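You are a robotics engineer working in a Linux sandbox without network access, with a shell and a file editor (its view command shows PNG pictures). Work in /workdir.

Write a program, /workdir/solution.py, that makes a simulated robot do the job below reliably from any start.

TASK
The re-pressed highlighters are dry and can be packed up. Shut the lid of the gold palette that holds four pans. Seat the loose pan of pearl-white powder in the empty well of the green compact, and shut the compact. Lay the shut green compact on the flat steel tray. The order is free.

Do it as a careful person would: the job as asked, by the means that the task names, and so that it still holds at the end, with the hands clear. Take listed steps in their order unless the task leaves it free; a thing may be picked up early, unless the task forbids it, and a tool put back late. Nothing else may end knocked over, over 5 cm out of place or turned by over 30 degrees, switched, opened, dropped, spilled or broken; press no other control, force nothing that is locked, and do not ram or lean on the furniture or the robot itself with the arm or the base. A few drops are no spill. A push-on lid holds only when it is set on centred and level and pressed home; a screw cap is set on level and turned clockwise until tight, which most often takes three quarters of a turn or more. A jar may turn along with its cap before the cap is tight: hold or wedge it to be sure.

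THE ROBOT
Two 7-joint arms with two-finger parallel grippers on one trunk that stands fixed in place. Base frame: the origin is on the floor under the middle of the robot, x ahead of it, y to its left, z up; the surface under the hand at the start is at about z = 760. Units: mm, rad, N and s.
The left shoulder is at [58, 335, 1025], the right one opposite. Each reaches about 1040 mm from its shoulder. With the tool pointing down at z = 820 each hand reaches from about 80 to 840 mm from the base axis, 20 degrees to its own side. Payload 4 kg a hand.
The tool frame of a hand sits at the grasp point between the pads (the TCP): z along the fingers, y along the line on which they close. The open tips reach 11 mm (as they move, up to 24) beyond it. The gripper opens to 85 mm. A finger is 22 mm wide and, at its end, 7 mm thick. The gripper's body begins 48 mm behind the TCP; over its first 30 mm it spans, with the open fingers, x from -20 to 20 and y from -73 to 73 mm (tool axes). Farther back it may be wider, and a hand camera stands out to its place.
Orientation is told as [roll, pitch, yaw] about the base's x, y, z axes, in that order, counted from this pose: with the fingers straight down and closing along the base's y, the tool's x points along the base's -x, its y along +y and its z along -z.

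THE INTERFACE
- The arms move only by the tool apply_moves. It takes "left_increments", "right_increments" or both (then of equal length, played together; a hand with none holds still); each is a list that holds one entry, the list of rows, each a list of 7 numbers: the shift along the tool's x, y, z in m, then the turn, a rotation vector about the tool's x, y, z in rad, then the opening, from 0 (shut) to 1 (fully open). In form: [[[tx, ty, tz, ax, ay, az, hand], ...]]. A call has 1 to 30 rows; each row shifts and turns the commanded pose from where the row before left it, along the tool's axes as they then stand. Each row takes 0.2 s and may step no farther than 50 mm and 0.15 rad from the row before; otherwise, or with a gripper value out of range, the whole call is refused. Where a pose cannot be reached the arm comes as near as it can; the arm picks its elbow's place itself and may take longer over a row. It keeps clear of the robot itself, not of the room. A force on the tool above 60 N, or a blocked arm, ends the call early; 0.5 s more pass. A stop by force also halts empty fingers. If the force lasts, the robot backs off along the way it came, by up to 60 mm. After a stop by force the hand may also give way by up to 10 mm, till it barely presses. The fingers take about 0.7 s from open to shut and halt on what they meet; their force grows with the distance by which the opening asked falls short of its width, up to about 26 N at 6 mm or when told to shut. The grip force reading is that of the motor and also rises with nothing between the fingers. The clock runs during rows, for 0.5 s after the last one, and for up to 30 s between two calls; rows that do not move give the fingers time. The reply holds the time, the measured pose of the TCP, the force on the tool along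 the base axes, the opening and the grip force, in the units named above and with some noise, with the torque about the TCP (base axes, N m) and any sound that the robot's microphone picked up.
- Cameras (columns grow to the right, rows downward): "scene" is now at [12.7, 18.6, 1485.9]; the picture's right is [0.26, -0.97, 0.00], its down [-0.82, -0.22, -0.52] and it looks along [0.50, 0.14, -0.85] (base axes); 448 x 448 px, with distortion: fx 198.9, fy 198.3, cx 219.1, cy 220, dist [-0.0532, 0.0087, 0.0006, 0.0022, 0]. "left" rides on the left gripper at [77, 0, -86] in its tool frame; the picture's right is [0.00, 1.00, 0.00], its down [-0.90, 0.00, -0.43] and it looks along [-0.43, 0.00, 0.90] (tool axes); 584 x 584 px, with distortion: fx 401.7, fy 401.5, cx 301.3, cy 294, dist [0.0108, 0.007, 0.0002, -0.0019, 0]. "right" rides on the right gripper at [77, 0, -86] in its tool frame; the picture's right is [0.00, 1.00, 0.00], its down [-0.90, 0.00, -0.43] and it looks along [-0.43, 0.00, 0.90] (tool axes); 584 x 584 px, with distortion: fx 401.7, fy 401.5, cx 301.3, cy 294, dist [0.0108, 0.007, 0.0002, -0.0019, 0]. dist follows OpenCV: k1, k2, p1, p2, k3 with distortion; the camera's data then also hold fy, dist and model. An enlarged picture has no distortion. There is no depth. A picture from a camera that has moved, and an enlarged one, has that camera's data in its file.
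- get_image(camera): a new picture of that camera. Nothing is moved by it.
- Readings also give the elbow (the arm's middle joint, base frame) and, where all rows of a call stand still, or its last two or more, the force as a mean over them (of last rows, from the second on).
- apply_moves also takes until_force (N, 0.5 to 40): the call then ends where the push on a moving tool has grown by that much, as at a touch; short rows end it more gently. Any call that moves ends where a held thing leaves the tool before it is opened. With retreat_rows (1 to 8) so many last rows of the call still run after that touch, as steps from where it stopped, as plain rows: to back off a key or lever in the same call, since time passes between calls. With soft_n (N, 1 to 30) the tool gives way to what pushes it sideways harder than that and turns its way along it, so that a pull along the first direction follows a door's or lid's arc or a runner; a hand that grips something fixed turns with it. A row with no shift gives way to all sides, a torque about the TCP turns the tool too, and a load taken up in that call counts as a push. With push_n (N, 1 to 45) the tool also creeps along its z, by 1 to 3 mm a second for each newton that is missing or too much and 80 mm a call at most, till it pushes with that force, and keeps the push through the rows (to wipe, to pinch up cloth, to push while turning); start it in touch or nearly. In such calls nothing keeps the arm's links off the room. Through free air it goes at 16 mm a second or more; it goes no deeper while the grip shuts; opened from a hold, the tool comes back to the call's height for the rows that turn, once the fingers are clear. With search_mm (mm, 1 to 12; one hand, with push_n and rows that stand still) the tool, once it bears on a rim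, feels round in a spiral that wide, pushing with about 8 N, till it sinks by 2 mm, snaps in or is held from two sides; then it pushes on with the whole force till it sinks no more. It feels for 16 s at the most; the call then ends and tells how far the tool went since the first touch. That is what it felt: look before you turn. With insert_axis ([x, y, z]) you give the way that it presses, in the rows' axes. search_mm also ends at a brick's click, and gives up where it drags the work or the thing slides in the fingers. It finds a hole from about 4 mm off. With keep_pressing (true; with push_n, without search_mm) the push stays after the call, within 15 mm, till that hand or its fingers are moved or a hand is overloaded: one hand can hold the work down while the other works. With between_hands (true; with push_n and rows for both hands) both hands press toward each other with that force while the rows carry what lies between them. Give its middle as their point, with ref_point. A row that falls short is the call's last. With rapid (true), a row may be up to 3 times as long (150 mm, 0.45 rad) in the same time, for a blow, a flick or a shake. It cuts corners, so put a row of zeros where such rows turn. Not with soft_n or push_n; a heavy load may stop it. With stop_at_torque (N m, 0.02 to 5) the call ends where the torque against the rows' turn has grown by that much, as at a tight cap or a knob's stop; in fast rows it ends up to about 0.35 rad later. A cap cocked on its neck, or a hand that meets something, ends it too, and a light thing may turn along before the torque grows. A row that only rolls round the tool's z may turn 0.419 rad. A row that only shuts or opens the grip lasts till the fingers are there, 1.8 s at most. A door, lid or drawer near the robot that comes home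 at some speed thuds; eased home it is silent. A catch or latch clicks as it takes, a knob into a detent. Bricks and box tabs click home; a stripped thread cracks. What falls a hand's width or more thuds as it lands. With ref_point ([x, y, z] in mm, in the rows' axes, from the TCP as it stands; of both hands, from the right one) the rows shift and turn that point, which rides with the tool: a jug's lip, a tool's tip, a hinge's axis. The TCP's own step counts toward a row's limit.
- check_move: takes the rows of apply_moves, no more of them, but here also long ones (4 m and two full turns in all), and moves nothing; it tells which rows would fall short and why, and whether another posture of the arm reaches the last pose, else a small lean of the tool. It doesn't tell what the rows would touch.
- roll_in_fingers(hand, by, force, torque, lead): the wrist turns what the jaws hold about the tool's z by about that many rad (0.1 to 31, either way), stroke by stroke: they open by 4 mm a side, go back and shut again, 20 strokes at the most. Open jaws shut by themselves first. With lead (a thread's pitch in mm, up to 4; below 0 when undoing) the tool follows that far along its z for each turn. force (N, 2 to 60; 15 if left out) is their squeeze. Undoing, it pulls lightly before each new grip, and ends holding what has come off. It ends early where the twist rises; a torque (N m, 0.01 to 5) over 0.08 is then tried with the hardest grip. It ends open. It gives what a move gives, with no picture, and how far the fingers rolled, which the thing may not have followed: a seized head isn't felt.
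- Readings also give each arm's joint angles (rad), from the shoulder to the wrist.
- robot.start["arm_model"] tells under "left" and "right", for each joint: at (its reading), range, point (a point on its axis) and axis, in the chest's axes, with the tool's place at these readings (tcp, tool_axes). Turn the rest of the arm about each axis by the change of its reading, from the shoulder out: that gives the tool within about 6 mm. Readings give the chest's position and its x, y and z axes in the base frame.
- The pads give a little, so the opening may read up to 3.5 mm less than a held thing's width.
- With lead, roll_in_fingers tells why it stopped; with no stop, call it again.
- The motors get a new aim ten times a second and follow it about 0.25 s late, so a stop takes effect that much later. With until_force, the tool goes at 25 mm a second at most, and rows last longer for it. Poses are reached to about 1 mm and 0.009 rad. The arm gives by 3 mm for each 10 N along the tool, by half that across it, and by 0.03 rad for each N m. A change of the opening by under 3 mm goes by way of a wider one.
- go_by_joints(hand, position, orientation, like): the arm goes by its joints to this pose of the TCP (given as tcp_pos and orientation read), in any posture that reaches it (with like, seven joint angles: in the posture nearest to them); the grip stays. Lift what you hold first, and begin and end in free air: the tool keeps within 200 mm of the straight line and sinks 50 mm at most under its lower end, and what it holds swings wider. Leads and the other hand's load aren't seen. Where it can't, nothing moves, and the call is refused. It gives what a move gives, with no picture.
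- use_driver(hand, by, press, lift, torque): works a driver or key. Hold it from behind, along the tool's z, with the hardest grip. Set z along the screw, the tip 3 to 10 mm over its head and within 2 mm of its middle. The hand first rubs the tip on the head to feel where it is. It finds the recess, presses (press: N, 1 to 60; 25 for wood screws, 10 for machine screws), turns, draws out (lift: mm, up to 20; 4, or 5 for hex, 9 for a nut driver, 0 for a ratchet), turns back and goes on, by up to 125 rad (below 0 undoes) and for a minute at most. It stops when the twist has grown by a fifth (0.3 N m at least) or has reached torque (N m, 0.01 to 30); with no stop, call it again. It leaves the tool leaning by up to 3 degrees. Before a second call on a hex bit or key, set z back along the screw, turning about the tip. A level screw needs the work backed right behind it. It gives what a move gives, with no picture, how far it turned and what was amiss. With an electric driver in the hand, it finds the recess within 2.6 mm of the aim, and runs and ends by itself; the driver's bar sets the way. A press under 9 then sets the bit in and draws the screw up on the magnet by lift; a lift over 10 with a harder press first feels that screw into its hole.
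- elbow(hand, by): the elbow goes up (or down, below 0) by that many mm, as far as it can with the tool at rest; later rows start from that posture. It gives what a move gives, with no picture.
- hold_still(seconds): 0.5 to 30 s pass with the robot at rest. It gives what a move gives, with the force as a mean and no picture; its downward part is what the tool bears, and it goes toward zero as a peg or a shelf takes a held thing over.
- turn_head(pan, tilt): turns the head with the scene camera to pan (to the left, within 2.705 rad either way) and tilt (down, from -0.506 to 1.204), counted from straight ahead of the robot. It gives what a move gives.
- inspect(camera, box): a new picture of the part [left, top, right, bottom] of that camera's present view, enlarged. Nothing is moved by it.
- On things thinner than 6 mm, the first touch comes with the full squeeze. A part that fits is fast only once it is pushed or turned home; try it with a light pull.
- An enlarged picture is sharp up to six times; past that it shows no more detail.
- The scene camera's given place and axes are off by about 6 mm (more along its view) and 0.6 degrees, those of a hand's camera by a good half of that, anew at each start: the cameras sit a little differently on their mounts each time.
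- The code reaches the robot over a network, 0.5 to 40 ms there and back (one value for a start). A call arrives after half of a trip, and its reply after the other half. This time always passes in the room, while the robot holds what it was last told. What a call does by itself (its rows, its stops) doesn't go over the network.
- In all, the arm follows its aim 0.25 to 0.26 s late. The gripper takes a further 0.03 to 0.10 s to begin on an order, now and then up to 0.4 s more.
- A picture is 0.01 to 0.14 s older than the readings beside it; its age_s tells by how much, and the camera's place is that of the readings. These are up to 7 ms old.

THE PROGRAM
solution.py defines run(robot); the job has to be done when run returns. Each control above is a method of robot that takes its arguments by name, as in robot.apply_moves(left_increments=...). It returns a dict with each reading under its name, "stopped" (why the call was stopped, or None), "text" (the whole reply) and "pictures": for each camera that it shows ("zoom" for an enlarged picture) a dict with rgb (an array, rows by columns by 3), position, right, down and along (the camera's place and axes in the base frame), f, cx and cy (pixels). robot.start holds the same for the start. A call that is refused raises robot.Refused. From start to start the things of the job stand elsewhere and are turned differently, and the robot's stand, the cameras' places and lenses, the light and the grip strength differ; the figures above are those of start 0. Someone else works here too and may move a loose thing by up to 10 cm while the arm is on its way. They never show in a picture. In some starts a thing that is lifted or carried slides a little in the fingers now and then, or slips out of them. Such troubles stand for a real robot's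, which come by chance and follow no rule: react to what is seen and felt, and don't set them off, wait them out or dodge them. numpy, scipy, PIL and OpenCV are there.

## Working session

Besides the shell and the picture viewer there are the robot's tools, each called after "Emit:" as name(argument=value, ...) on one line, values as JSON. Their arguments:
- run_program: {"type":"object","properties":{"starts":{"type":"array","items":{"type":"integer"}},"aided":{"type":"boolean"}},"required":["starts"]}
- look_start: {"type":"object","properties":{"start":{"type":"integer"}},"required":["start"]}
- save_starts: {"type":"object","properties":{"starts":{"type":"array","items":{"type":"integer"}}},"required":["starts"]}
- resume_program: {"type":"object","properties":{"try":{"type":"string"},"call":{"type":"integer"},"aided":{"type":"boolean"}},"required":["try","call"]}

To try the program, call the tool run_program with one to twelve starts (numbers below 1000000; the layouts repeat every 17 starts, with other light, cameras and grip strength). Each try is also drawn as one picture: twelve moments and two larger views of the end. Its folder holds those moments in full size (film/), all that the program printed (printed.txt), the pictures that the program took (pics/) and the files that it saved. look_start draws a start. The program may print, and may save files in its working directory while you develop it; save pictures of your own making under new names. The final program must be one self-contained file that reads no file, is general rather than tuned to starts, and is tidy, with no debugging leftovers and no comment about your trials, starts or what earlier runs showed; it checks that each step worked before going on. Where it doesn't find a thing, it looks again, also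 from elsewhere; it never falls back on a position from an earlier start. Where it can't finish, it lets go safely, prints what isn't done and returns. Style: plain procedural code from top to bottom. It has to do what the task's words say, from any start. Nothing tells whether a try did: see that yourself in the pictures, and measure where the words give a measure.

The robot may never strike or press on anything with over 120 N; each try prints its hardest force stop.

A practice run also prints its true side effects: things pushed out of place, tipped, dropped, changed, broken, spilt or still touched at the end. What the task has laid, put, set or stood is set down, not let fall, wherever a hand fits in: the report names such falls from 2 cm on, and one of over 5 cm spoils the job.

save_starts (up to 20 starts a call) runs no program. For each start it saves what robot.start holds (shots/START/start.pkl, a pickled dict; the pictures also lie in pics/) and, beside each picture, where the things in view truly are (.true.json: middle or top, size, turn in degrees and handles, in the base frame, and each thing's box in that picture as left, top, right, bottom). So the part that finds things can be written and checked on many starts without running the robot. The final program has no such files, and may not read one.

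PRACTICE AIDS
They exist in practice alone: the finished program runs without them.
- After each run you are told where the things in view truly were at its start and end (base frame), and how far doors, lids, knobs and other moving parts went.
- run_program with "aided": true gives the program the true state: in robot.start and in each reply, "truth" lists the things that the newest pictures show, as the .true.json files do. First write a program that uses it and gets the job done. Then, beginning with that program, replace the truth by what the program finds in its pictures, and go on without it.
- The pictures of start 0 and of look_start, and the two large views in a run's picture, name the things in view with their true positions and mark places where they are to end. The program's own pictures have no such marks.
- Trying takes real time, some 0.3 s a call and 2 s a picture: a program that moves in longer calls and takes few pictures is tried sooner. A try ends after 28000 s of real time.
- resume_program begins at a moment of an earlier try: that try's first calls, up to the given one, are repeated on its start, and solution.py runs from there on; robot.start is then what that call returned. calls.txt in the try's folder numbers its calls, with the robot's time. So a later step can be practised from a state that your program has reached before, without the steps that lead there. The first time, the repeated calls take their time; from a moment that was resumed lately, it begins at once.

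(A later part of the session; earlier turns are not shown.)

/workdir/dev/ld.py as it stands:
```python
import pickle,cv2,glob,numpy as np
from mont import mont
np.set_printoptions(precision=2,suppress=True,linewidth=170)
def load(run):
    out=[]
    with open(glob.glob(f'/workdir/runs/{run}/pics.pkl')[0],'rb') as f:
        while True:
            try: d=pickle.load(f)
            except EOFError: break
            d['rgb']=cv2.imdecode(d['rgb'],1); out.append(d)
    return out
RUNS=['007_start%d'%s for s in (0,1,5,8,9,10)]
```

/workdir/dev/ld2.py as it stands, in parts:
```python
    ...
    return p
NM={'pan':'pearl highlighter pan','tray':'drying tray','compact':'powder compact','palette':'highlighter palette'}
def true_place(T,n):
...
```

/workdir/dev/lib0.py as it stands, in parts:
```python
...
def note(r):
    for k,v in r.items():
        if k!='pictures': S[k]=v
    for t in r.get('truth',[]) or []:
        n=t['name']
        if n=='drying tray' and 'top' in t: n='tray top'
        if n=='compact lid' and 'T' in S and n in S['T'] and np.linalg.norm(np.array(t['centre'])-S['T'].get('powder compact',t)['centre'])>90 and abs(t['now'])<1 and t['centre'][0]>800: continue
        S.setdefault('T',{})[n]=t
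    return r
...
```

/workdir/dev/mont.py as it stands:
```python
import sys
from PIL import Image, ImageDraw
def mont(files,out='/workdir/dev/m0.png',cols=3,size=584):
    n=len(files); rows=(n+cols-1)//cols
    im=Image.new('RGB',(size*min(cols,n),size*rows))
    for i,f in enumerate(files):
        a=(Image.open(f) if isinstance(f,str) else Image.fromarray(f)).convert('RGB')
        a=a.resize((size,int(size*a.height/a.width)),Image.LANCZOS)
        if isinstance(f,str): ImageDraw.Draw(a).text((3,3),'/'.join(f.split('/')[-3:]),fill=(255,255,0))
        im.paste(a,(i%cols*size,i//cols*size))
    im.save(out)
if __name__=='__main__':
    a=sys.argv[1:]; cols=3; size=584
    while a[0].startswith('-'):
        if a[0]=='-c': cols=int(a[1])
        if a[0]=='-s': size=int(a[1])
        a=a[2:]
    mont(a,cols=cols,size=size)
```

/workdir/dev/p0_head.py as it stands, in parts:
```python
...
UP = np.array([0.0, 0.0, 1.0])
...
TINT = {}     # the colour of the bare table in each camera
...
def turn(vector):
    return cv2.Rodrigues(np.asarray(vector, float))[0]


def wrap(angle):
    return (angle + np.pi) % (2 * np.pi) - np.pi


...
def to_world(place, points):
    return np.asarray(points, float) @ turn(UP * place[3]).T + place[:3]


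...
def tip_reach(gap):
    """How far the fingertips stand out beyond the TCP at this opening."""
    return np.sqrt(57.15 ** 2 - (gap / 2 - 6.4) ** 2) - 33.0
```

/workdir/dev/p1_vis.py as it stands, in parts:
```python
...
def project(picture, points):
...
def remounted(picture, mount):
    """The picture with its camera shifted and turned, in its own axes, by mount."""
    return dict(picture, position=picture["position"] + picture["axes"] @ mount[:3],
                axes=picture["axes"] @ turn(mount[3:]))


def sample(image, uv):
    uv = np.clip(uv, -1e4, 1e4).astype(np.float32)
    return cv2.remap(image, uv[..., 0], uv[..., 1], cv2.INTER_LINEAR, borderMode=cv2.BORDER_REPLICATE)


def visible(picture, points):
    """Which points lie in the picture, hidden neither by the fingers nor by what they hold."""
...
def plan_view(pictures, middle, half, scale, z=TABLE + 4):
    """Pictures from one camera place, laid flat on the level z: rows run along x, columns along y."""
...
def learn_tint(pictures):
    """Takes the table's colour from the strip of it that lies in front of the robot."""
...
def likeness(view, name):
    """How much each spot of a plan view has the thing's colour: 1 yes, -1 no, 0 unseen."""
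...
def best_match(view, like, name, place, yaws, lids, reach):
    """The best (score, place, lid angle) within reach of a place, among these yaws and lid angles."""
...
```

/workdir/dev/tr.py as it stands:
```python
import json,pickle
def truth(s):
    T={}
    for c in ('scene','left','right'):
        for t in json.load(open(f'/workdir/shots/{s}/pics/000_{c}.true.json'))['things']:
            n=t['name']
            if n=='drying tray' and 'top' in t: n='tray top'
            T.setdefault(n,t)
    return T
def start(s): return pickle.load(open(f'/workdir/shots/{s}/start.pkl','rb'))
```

View /workdir/dev/m0.png

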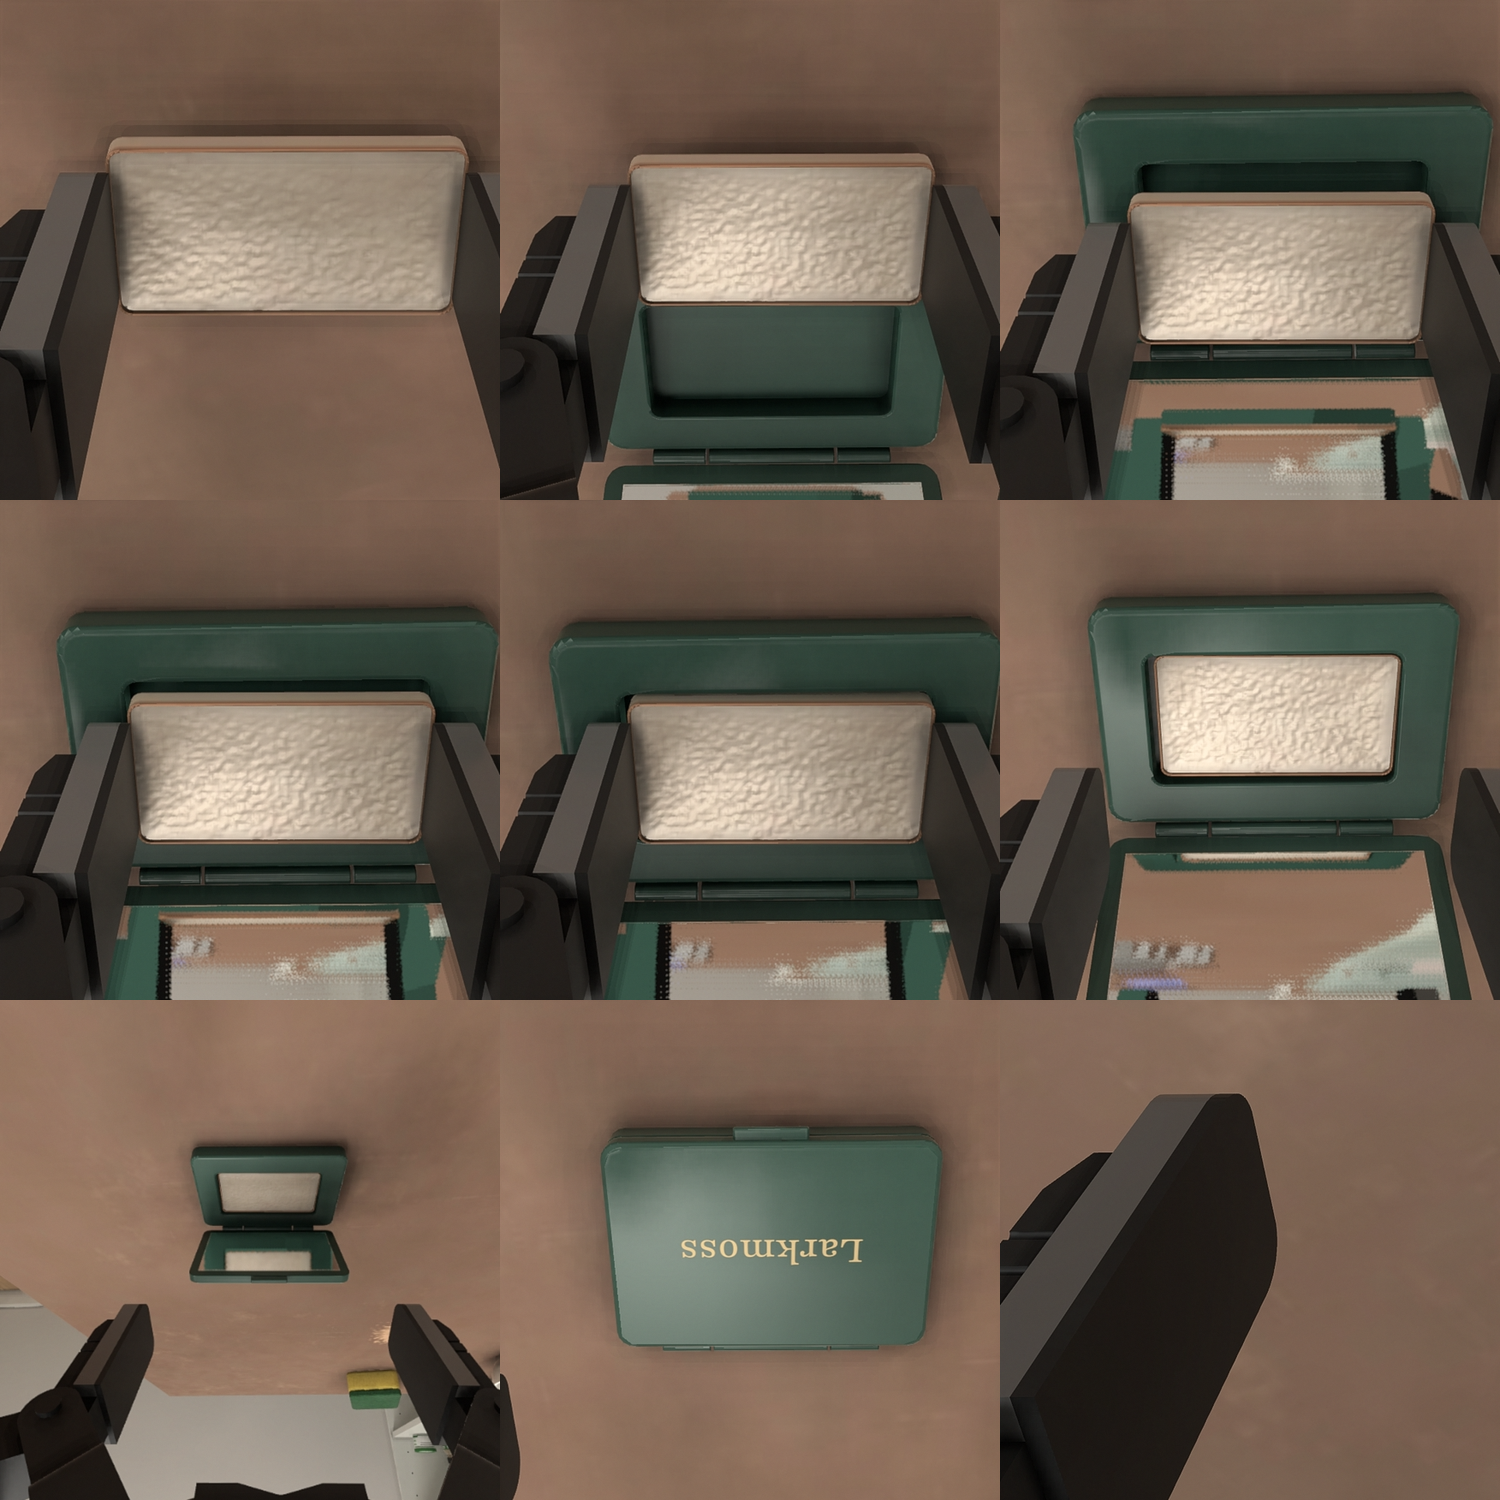

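```bash
cd /workdir/dev; cat > v2.py <<'E'
from tr import *
import numpy as np, cv2
ims=[]
names=set()
for s in range(17):
    T=truth(s); im=np.full((330,560,3),255,np.uint8)
    for n,t in T.items():
        names.add(n)
        if 'centre' not in t or 'size' not in t: continue
        c=t['centre']; sz=t['size']
        if max(sz[:2])>500: continue
        y=np.radians(t.get('yaw',0)); R=np.array([[np.cos(y),-np.sin(y)],[np.sin(y),np.cos(y)]])
        P=np.array([[-1,-1],[1,-1],[1,1],[-1,1]])*np.array(sz[:2])/2@R.T+c[:2]
        uv=np.c_[280-P[:,1]*0.42,(1050-P[:,0])*0.42]
        col={'powder compact':(0,160,0),'compact lid':(0,90,0),'pearl highlighter pan':(255,0,255),'drying tray':(0,0,255)}.get(n,(255,0,0) if c[2]+sz[2]/2>778 else (170,170,170))
        cv2.polylines(im,[uv.astype(np.int32)],True,col,1)
        if col==(255,0,0): cv2.putText(im,n[:7]+str(int(c[2]+sz[2]/2-760)),tuple(uv.mean(0).astype(int)),0,0.35,(0,0,0))
    cv2.putText(im,str(s),(5,20),0,0.6,(0,0,0)); cv2.rectangle(im,(0,0),(559,329),(0,0,0))
    ims.append(im)
ims.append(ims[0]*0)
cv2.imwrite('m0.png',np.vstack([np.hstack(ims[i:i+3]) for i in range(0,18,3)])[...,::-1])
print(names)
E
python3 v2.py
```

```text
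{'pearl highlighter pan', 'silicone applicator brush', 'sticky note', 'drying tray', 'face cloth', 'sponge', 'palette lid', 'alcohol bottle cap', 'compact lid', 'pan tamper', 'rubbing alcohol bottle', 'powder compact', 'lipstick', 'well of the compact', 'copper highlighter pan', 'peach highlighter pan', 'porcelain mixing dish', 'bronze highlighter pan', 'makeup spatula', 'tray top', 'ribbed hand towel', 'dial', 'lipstick cap', 'paper towel', 'highlighter palette'}
```

View /workdir/dev/m0.png

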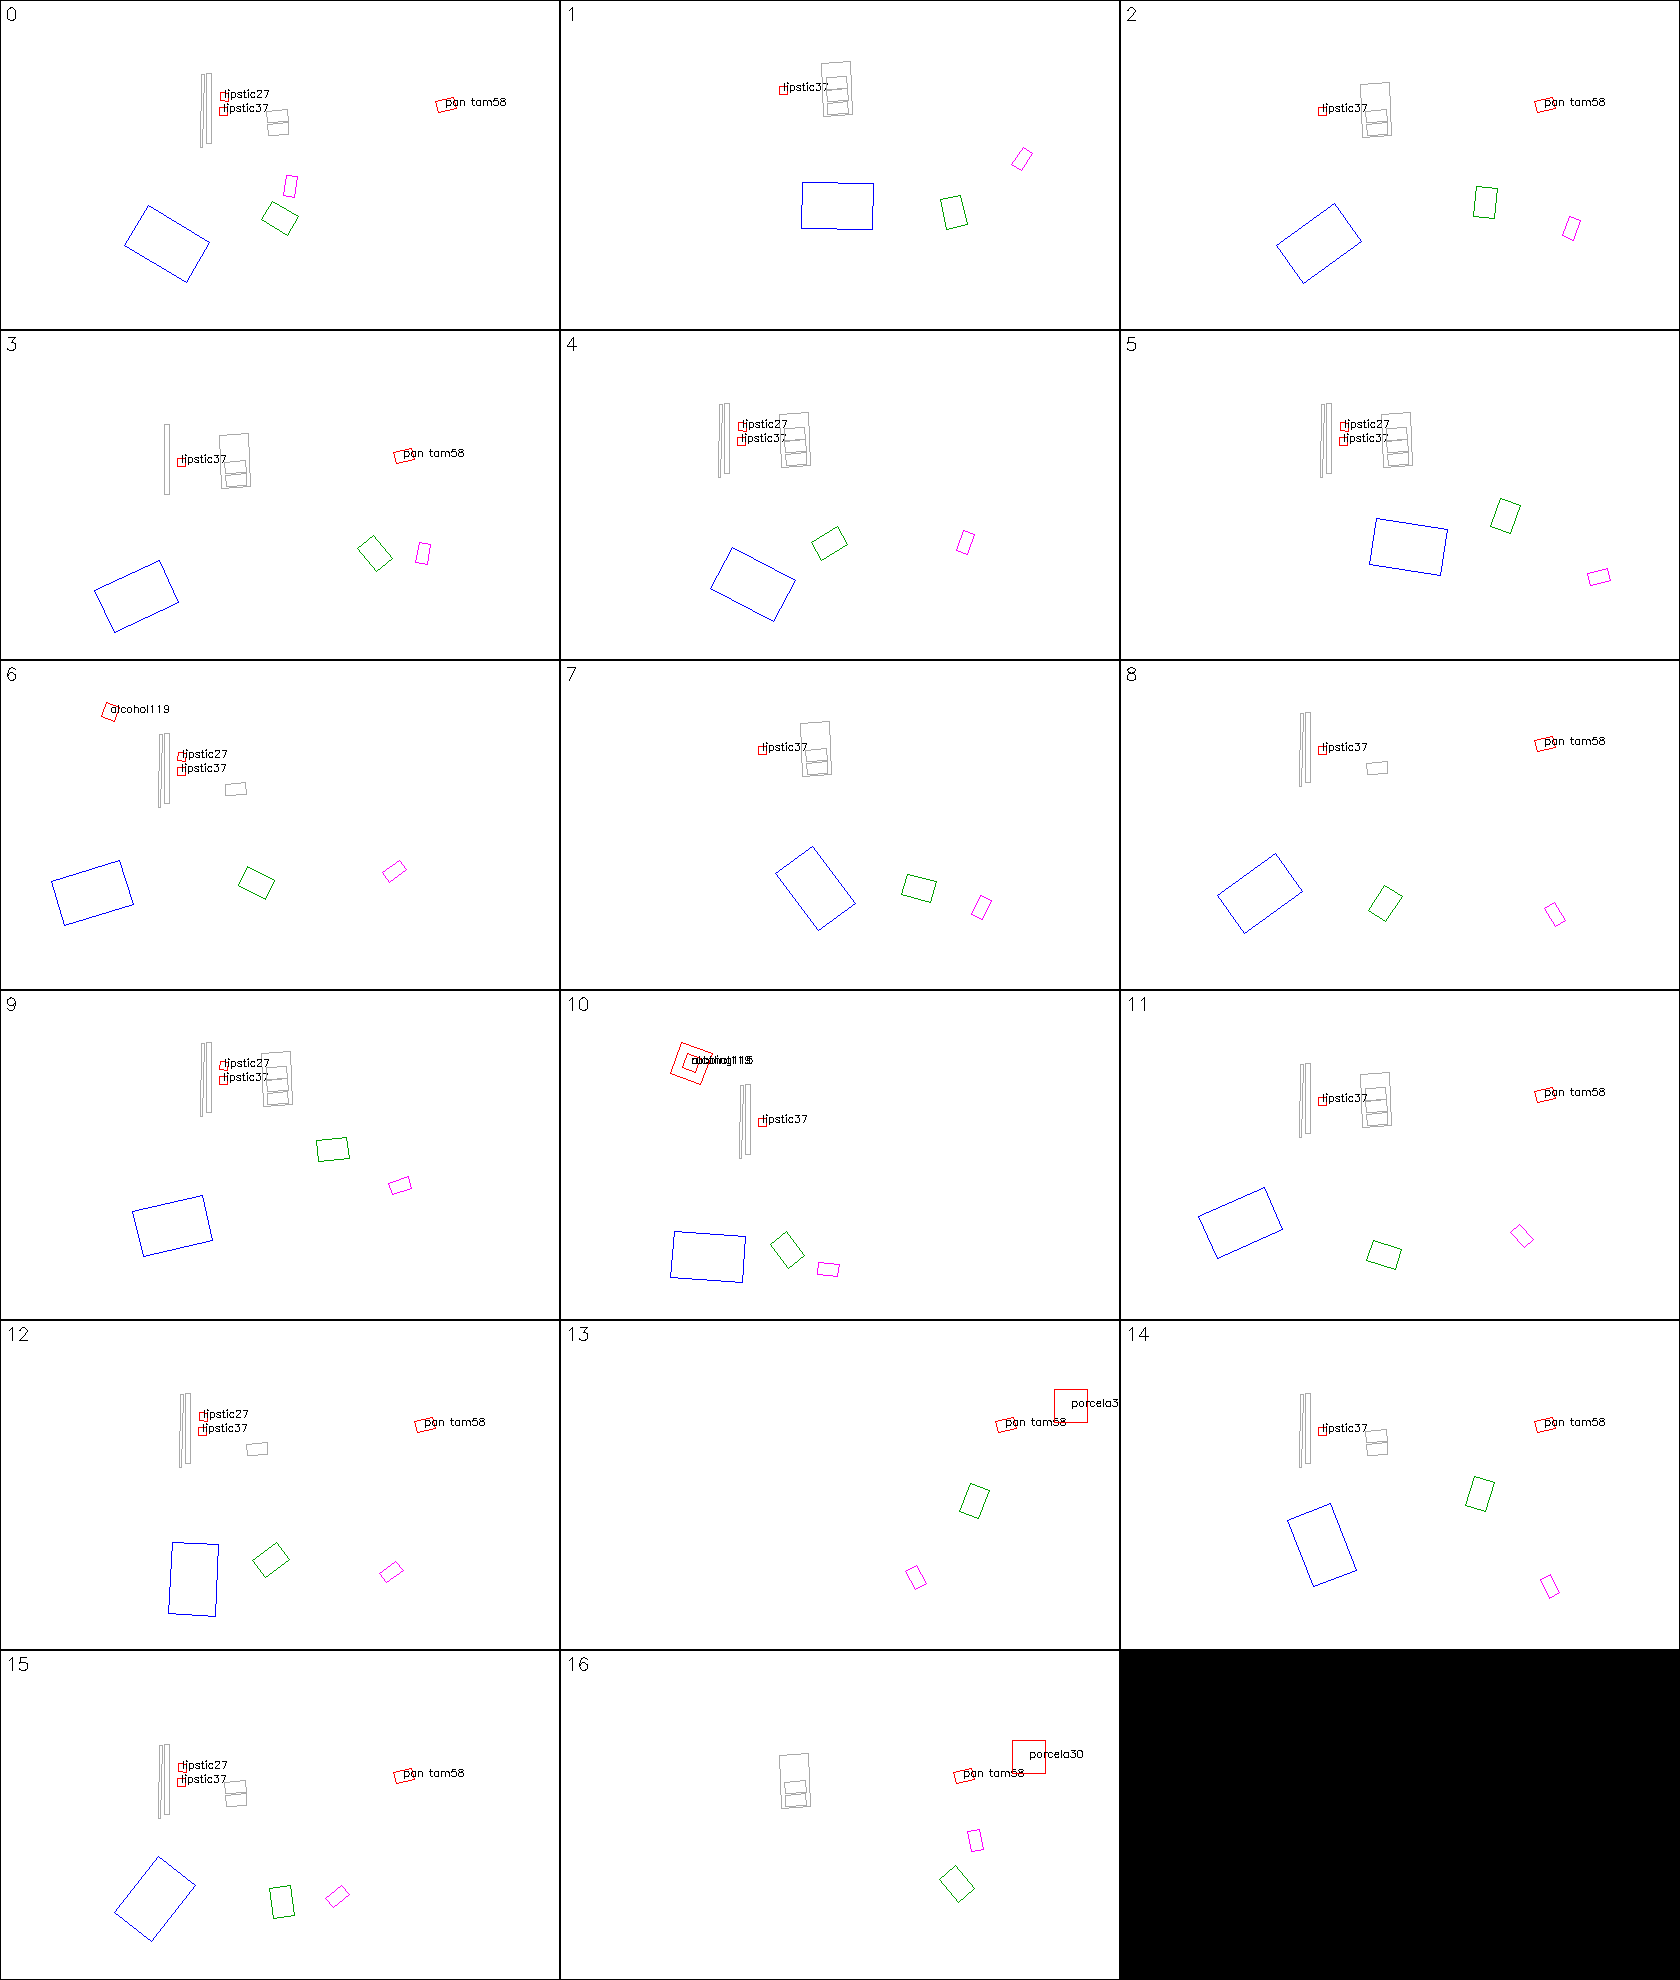

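```bash
cd /workdir/dev; cat > p2_edge.py <<'E'


# ---------------------------------------------------------------- measuring by edges

def edge(start, end, rising, shade):
    """A straight edge across which a shade (0 brightness, 1 green over red, 2 blue) grows toward rising."""
    return np.array(start, float), np.array(end, float), np.array(rising, float), shade


def rectangle(depth, width, z, sign, shade, corner=3.0):
    """The four sides of a level rectangle; the shade is higher inside it if sign is 1."""
    x, y = depth / 2, width / 2
    return ([edge((s * x, corner - y, z), (s * x, y - corner, z), (-s * sign, 0, 0), shade) for s in (-1, 1)]
            + [edge((corner - x, s * y, z), (x - corner, s * y, z), (0, -s * sign, 0), shade) for s in (-1, 1)])


def find_edges(picture, layers, edges, position, axes, reach, masked):
    """Looks across short pieces of the edges, reach mm to each side, for the steepest rise.

    Gives one row for each piece in view: the model's point, the pixel found, the direction
    of the search and the rise's strength.
    """
    rows = []
    for start, end, rising, shade in edges:
        pieces = max(2, int(np.linalg.norm(end - start) / 4))
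        local = start + np.linspace(0, 1, pieces * 7).reshape(pieces, 7, 1) * (end - start)
        points = local @ axes.T + position
        uv = project(picture, points)
        along = (uv[-1, -1] - uv[0, 0]) / np.linalg.norm(uv[-1, -1] - uv[0, 0])
        across = np.array([-along[1], along[0]])
        across *= np.sign(across @ (project(picture, points[0, 0] + axes @ rising) - uv[0, 0]))
        span = int(reach * picture["f"] / np.linalg.norm(points[0, 0] - picture["position"])) + 3
        offsets = np.arange(-span, span + 1)
        shown = visible(picture if masked else {k: v for k, v in picture.items() if k != "tool"}, points).all(1)
        for piece in np.flatnonzero(shown):
            slope = np.gradient(sample(layers[shade], uv[piece, :, None] + offsets[:, None] * across).mean(0))
            k = 1 + np.argmax(slope[1:-1] * (1 - 0.4 * (offsets[1:-1] / span) ** 2))
            bend = slope[k - 1] - 2 * slope[k] + slope[k + 1]
            exact = offsets[k] + np.clip(0.5 * (slope[k - 1] - slope[k + 1]) / min(bend, -1e-9), -1, 1)
            rows.append(np.r_[local[piece, 3], uv[piece, 3] + exact * across, across, slope[k]])
    return np.array(rows).reshape(-1, 8)


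def fit_edges(picture, edges, position, axes, leeway, reaches=(4, 2, 1), masked=True):
    """Shifts and turns a model, by about leeway in its own axes, onto the picture's edges.

    Gives its position, its axes and the share of the pieces in view that then lie on an edge.
    """
    rgb = cv2.GaussianBlur(picture["rgb"].astype(np.float32), (0, 0), 1.2)
    layers = (np.log(rgb.mean(-1) + 6), 2 * np.log((rgb[..., 1] + 6) / (rgb[..., 0] + 6)), np.log(rgb[..., 2] + 6))
    leeway, change = np.array(leeway, float), np.zeros(6)
    per_mm = picture["f"] / np.linalg.norm(position + axes @ edges[0][0] - picture["position"])

    def moved(change):
        return position + axes @ (change * leeway)[:3], axes @ turn((change * leeway)[3:])

    def misses(change, found):
        p, r = moved(change)
        return ((project(picture, found[:, :3] @ r.T + p) - found[:, 3:5]) * found[:, 5:7]).sum(1) / per_mm

    for reach in reaches:
        found = find_edges(picture, layers, edges, *moved(change), reach, masked)
        clear = found[found[:, 7] > 0.012]
        if len(clear) < 8:
            return position, axes, 0.0
        change = least_squares(lambda c: np.r_[misses(c, clear) / (0.15 * reach), c / 2], change, loss="cauchy").x
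    return (*moved(change), (abs(misses(change, clear)) < 0.4).sum() / len(found))
E
cat > ld2.py <<'E'
from ld import *
import time
exec(''.join(open('/workdir/dev/'+f).read() for f in ('p0_head.py','p1_vis.py','p2_edge.py')))
def conv(p):
    p=dict(p); p['axes']=np.array([p['right'],p['down'],p['along']]).T; p['camera']=p['hand']; p['position']=np.array(p['position'],float)
    if 'tcp' in p: p['tool']=p['tcp']
    return p
NM={'pan':'pearl highlighter pan','tray':'drying tray','compact':'powder compact','palette':'highlighter palette'}
def true_place(T,n):
    if n=='palette':
        pv=T['palette lid']['pivot']; return np.array([pv[0]-1.5,pv[1]+33,765,np.radians(-87)])
    t=T[NM[n]]; return np.array([*t['centre'][:2],760,wrap(np.radians(t['yaw']+90))])
def err(n,pl,T):
    if pl is None: return None
    t=true_place(T,n); d=pl-t; d[3]=np.degrees(wrap(d[3]) if n in('compact','palette') else wrap(2*d[3])/2)
    return np.round(d[[0,1,3]],1)
def draw(p,edges,pos,R,im=None,col=(255,0,0)):
    im=p['rgb'].copy() if im is None else im
    for a,b,_,s in edges:
        uv=project(p,np.array([a,b])@R.T+pos)
        for q in uv: cv2.circle(im,tuple((q*16).astype(int)),40,col,1,cv2.LINE_AA,4)
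        for t in np.linspace(0,1,12): cv2.circle(im,tuple(((uv[0]+t*(uv[1]-uv[0]))*16).astype(int)),12,col,-1,cv2.LINE_AA,4)
    return im
E
cat > c1.py <<'E'
from ld2 import *
POW=rectangle(26.5,47.5,3.8,1,2)
WELL=rectangle(30,51,8,-1,0)
ims=[]; OBS=[]
for ri,r in enumerate(RUNS):
    P=[conv(p) for p in load(r)]; T=P[-1]['truth']
    for p in P:
        if p['tag'] not in('compz','panz'): continue
        n='compact' if p['tag']=='compz' else 'pan'
        learn_tint([conv([q for q in load(r) if q['tag']=='comp high'][0])]) if 'right' not in TINT or TINT.get('r')!=r else 0
        TINT['r']=r
        tp=true_place(T,n); v=plan_view([p],tp,130,1.0)
        s,pl,lid=best_match(v,likeness(v,n),n,tp,[tp[3]],(1.92,),15)
        E=POW if n=='pan' else WELL
        pos,R,q=fit_edges(p,E,pl[:3],turn(UP*pl[3]),[5,5,5,.02,.02,.05],(4,2,1))
        print(r,n,round(s,2),round(q,2),np.round(pos-tp[:3],1))
        rgb = cv2.GaussianBlur(p["rgb"].astype(np.float32), (0, 0), 1.2)
        layers = (np.log(rgb.mean(-1) + 6), 2 * np.log((rgb[..., 1] + 6) / (rgb[..., 0] + 6)), np.log(rgb[..., 2] + 6))
        for ei,e in enumerate(E):
            f=find_edges(p,layers,[e],pos,R,1,True)
            OBS.append((ri,n,ei,{k:v for k,v in p.items() if k not in('rgb','truth')},f,tp,q))
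        ims.append(draw(p,E,pos,R))
pickle.dump(OBS,open('obs.pkl','wb'))
mont(ims[:18],cols=6,size=320)
E
python3 c1.py
```

```text
007_start0 compact 0.64 1.0 [ 1.7  1.5 -0.5]
007_start0 compact 0.57 1.0 [2.3 0.4 2.8]
007_start0 compact 0.69 1.0 [ 2.1 -2.   3.4]
007_start0 pan 0.85 1.0 [ 2.4 -0.6  2.5]
007_start0 pan 0.88 0.77 [ 1.1 -3.4  5.5]
007_start0 pan 0.84 1.0 [-2.9 -2.8  5.8]
007_start1 compact 0.63 1.0 [-4.5  0.2  1. ]
007_start1 compact 0.61 0.94 [-0.3  5.3  5.2]
007_start1 compact 0.75 1.0 [3.  3.4 2.8]
007_start1 pan 0.86 1.0 [-2.6  3.8  2.6]
007_start1 pan 0.88 1.0 [4.9 1.1 5.3]
007_start1 pan 0.86 0.97 [ 2.3 -4.9  4. ]
007_start5 compact 0.66 1.0 [-3.6 -1.8  3.2]
007_start5 compact 0.67 1.0 [ 0.  -4.8  4.7]
007_start5 compact 0.83 1.0 [ 3.6 -2.9  5.1]
007_start5 pan 0.86 1.0 [ 3.1 -2.4  4.1]
007_start5 pan 0.88 1.0 [-2.2 -5.2  7.2]
007_start5 pan 0.86 1.0 [-4.4  0.9  6. ]
007_start8 compact 0.64 1.0 [1.9 3.1 5.3]
007_start8 compact 0.61 0.97 [5.4 0.5 6.7]
007_start8 compact 0.7 1.0 [ 3.9 -4.3  7.3]
007_start8 pan 0.91 1.0 [ 3.5 -3.8  6.6]
007_start8 pan 0.93 1.0 [4.8 3.3 9.5]
007_start8 pan 0.91 1.0 [-1.9  3.   6.9]
007_start9 compact 0.64 1.0 [3.3 0.6 5.4]
007_start9 compact 0.54 0.94 [ 1.6  5.2 10.3]
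007_start9 compact 0.79 0.94 [-3.1  2.6  7.6]
007_start9 pan 0.9 1.0 [3.5 1.5 7.3]
007_start9 pan 0.93 1.0 [ 2.4 -5.5  9.9]
007_start9 pan 0.9 1.0 [-3.4 -3.2  7.3]
007_start10 compact 0.57 1.0 [ 4.2 -0.1  2.8]
007_start10 compact 0.63 1.0 [2.5 3.6 2.3]
007_start10 compact 0.78 1.0 [-2.2  4.2  2.2]
007_start10 pan 0.87 1.0 [2.9 3.4 3.3]
007_start10 pan 0.88 1.0 [-3.4  4.1  5.8]
007_start10 pan 0.86 1.0 [-4.  -2.8  3.1]
```

View /workdir/dev/m0.png

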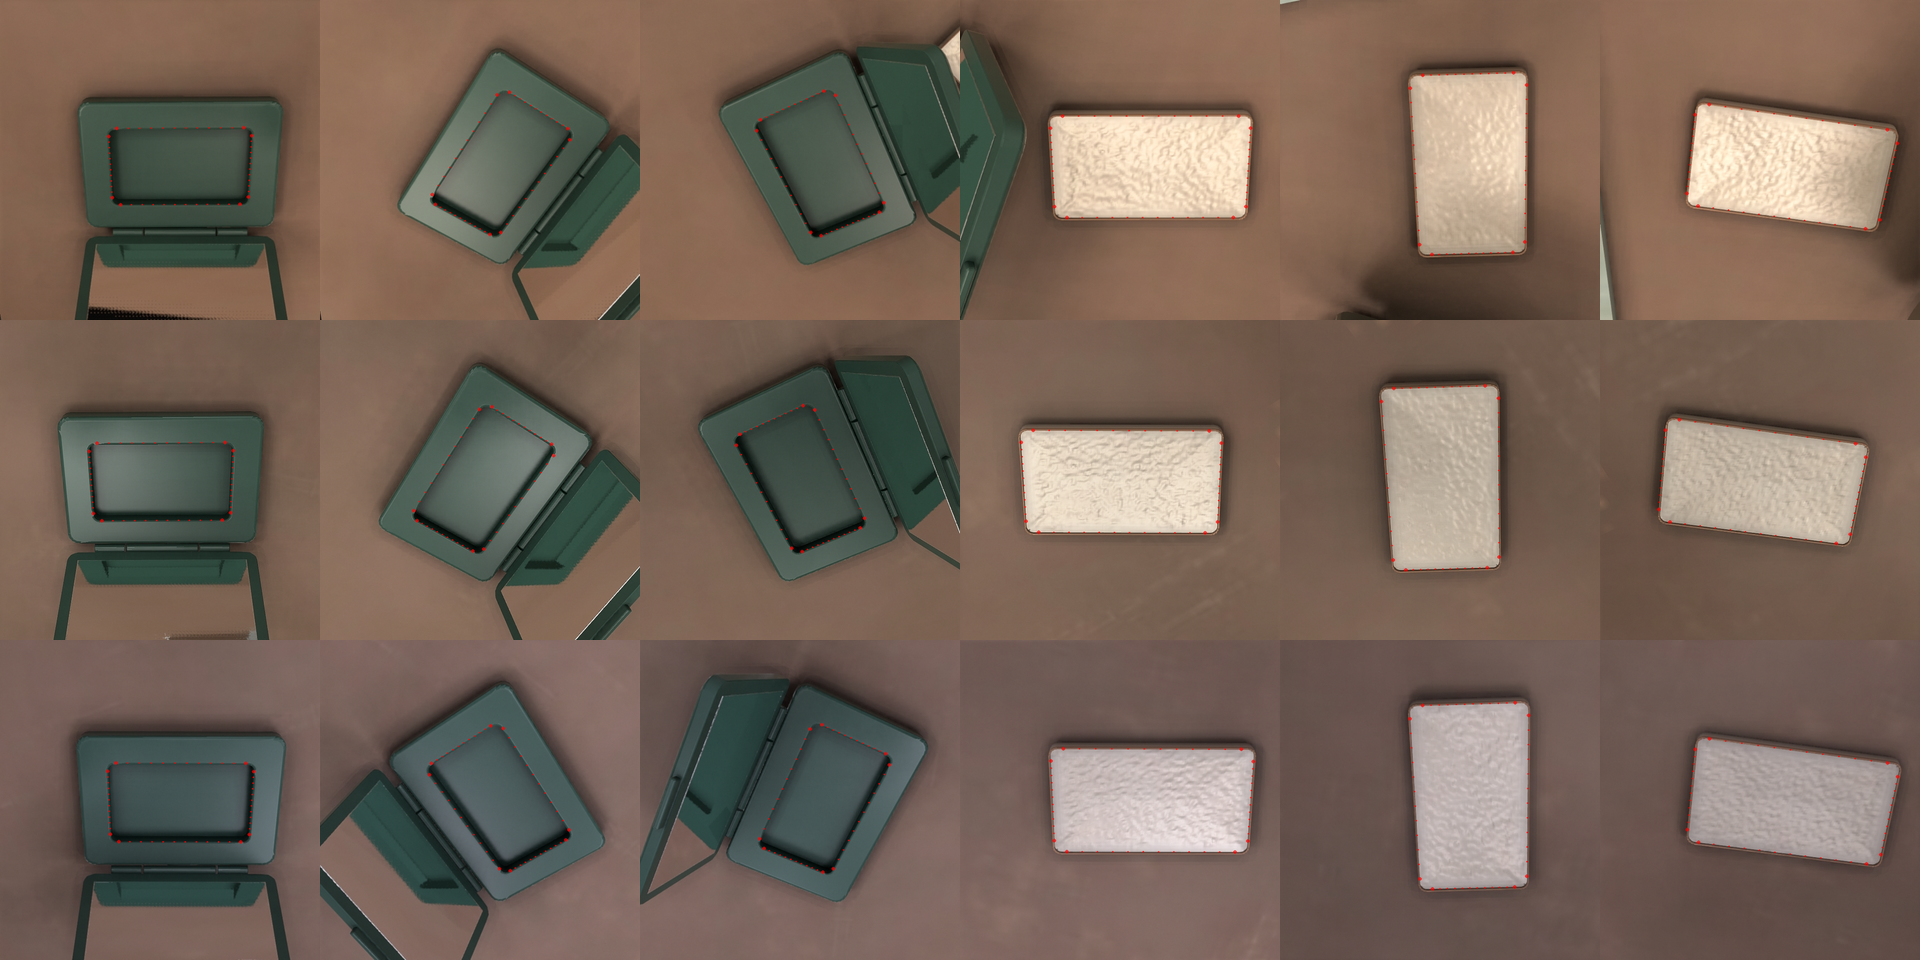

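```bash
cd /workdir/dev; cat > c2.py <<'E'
from ld2 import *
OBS=pickle.load(open('obs.pkl','rb'))
def res(x,verbose=False):
    dims={'compact':x[0:2],'pan':x[2:4]}; zz={'compact':8,'pan':x[4]}; out=[]
    for ri,n,ei,p,f,tp,q in OBS:
        v=x[5+ri*12:17+ri*12]; m=v[:6]*[1,1,1,.01,.01,.01]; o=v[6:9] if n=='compact' else v[9:12]
        pl=tp+[o[0],o[1],0,o[2]*.01]; L=f[:,:3].copy(); L[:,2]=zz[n]
        if ei<2: L[:,0]=np.sign(L[:,0])*dims[n][0]/2
        else: L[:,1]=np.sign(L[:,1])*dims[n][1]/2
        pp=remounted(p,m); W=to_world(pl,L)
        r=((project(pp,W)-f[:,3:5])*f[:,5:7]).sum(1)/(p['f']/np.linalg.norm(W[0]-p['position']))
        out.append(r/0.15)
        if verbose: print(ri,n,ei,round(np.median(r),2),end='; ' if ei<3 else '\n')
    for ri in range(6):
        v=x[5+ri*12:17+ri*12]; out.append(v/np.array([4,4,4,.5,.5,.5,.3,.3,.5,.3,.3,.5])*3)
    out.append([(x[4]-3.8)*10])
    return np.concatenate(out)
x0=np.r_[30,51,26.5,47.5,3.8,np.zeros(72)]
s=least_squares(res,x0,loss='soft_l1'); x=s.x; res(x,True)
print(x[:5]); print(x[5:].reshape(6,12))
np.save('mounts.npy',x[5:].reshape(6,12)[:,:6]*[1,1,1,.01,.01,.01])
E
python3 c2.py
```

```text
0 compact 0 0.04; 0 compact 1 0.11; 0 compact 2 0.46; 0 compact 3 0.03
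0 compact 0 -0.03; 0 compact 1 -0.06; 0 compact 2 -0.12; 0 compact 3 0.05
0 compact 0 -0.04; 0 compact 1 0.01; 0 compact 2 -0.03; 0 compact 3 -0.02
0 pan 0 -0.04; 0 pan 1 -0.05; 0 pan 2 -0.02; 0 pan 3 0.02
0 pan 0 0.2; 0 pan 1 0.15; 0 pan 2 -0.01; 0 pan 3 -0.07
0 pan 0 -0.15; 0 pan 1 0.02; 0 pan 2 0.5; 0 pan 3 0.45
1 compact 0 0.08; 1 compact 1 -0.15; 1 compact 2 0.17; 1 compact 3 -0.02
1 compact 0 -0.14; 1 compact 1 0.12; 1 compact 2 -0.07; 1 compact 3 -0.26
1 compact 0 0.0; 1 compact 1 0.07; 1 compact 2 -0.16; 1 compact 3 0.24
1 pan 0 0.03; 1 pan 1 -0.13; 1 pan 2 0.0; 1 pan 3 -0.04
1 pan 0 0.04; 1 pan 1 0.03; 1 pan 2 -0.04; 1 pan 3 -0.07
1 pan 0 -0.15; 1 pan 1 0.03; 1 pan 2 0.03; 1 pan 3 0.29
2 compact 0 -0.11; 2 compact 1 0.02; 2 compact 2 0.1; 2 compact 3 -0.05
2 compact 0 0.01; 2 compact 1 -0.05; 2 compact 2 -0.17; 2 compact 3 0.13
2 compact 0 0.04; 2 compact 1 0.02; 2 compact 2 -0.01; 2 compact 3 -0.1
2 pan 0 -0.08; 2 pan 1 -0.05; 2 pan 2 0.02; 2 pan 3 -0.17
2 pan 0 -0.08; 2 pan 1 0.17; 2 pan 2 -0.19; 2 pan 3 0.03
2 pan 0 0.13; 2 pan 1 -0.2; 2 pan 2 0.15; 2 pan 3 0.24
3 compact 0 -0.06; 3 compact 1 -0.05; 3 compact 2 0.09; 3 compact 3 0.04
3 compact 0 -0.23; 3 compact 1 0.32; 3 compact 2 -0.11; 3 compact 3 -0.06
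3 compact 0 0.11; 3 compact 1 -0.14; 3 compact 2 -0.01; 3 compact 3 -0.07
3 pan 0 -0.01; 3 pan 1 -0.06; 3 pan 2 0.04; 3 pan 3 -0.16
3 pan 0 0.15; 3 pan 1 -0.05; 3 pan 2 -0.05; 3 pan 3 -0.01
3 pan 0 -0.26; 3 pan 1 0.17; 3 pan 2 -0.06; 3 pan 3 0.08
4 compact 0 -0.01; 4 compact 1 -0.04; 4 compact 2 0.15; 4 compact 3 0.08
4 compact 0 -0.32; 4 compact 1 -0.28; 4 compact 2 -0.31; 4 compact 3 -0.03
4 compact 0 0.05; 4 compact 1 -0.03; 4 compact 2 0.21; 4 compact 3 0.0
4 pan 0 0.06; 4 pan 1 -0.03; 4 pan 2 0.05; 4 pan 3 -0.09
4 pan 0 -0.03; 4 pan 1 0.12; 4 pan 2 0.03; 4 pan 3 -0.03
4 pan 0 -0.01; 4 pan 1 -0.05; 4 pan 2 -0.1; 4 pan 3 0.07
5 compact 0 -0.0; 5 compact 1 -0.18; 5 compact 2 -0.16; 5 compact 3 -0.16
5 compact 0 -0.08; 5 compact 1 0.25; 5 compact 2 -0.05; 5 compact 3 -0.02
5 compact 0 0.2; 5 compact 1 0.04; 5 compact 2 0.09; 5 compact 3 0.03
5 pan 0 0.04; 5 pan 1 -0.04; 5 pan 2 -0.16; 5 pan 3 0.21
5 pan 0 -0.05; 5 pan 1 0.18; 5 pan 2 0.02; 5 pan 3 -0.17
5 pan 0 0.04; 5 pan 1 -0.08; 5 pan 2 0.07; 5 pan 3 -0.1
[30.86 51.87 27.39 48.48  4.5 ]
[[-2.41 -0.49 -2.09 -0.16 -0.12  0.03 -0.31 -0.64  0.32 -0.27 -0.71 -0.1 ]
 [ 4.26  2.27 -1.04  0.47  0.05 -0.02 -0.1  -0.29  0.05 -0.33 -0.41 -0.08]
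 [-3.04  1.2   0.97 -0.02  0.07 -0.06 -0.01 -0.38 -0.07 -0.2  -0.4  -0.04]
 [ 2.57  0.77  3.75 -0.42 -0.75 -0.83  0.55 -0.61 -0.18  0.55 -0.6   0.06]
 [-0.59  1.65  4.08  0.28  0.84 -0.39  0.08 -0.64 -0.56 -0.06 -0.61 -0.02]
 [ 1.08  1.66 -0.57 -0.08  1.24  0.03 -0.26  0.03 -0.05 -0.25 -0.04  0.05]]
```

```bash
cd /workdir/dev; cat > c3.py <<'E'
from ld2 import *
M=np.load('mounts.npy'); ims=[]
def fingers(gap):
    y,z=gap/2,tip_reach(gap); E=[]
    for s in (-1,1):
        E+=[edge((-11,s*y,z-6),(-11,s*y,z-30),(-1,0,0),0), edge((-7,s*y,z),(7,s*y,z),(0,0,1),0),
            edge((11,s*y,z-6),(11,s*y,z-30),(0,s,0),0), edge((11,s*(y+7),z-6),(11,s*(y+7),z-14),(0,s,0),1),edge((10,s*(y+1),z-1),(10,s*(y+6),z-1),(0,0,1),1)]
    return E
for ri,r in enumerate(RUNS):
    P=[conv(p) for p in load(r)]
    for p in P:
        if p['tag'] in('fingL','fingR'):
            p=remounted(p,M[ri]); ims.append(draw(p,fingers(p['gap']),*p['tool']))
mont(ims[:12],cols=4,size=480)
E
python3 c3.py
```

```text
(no output)
```

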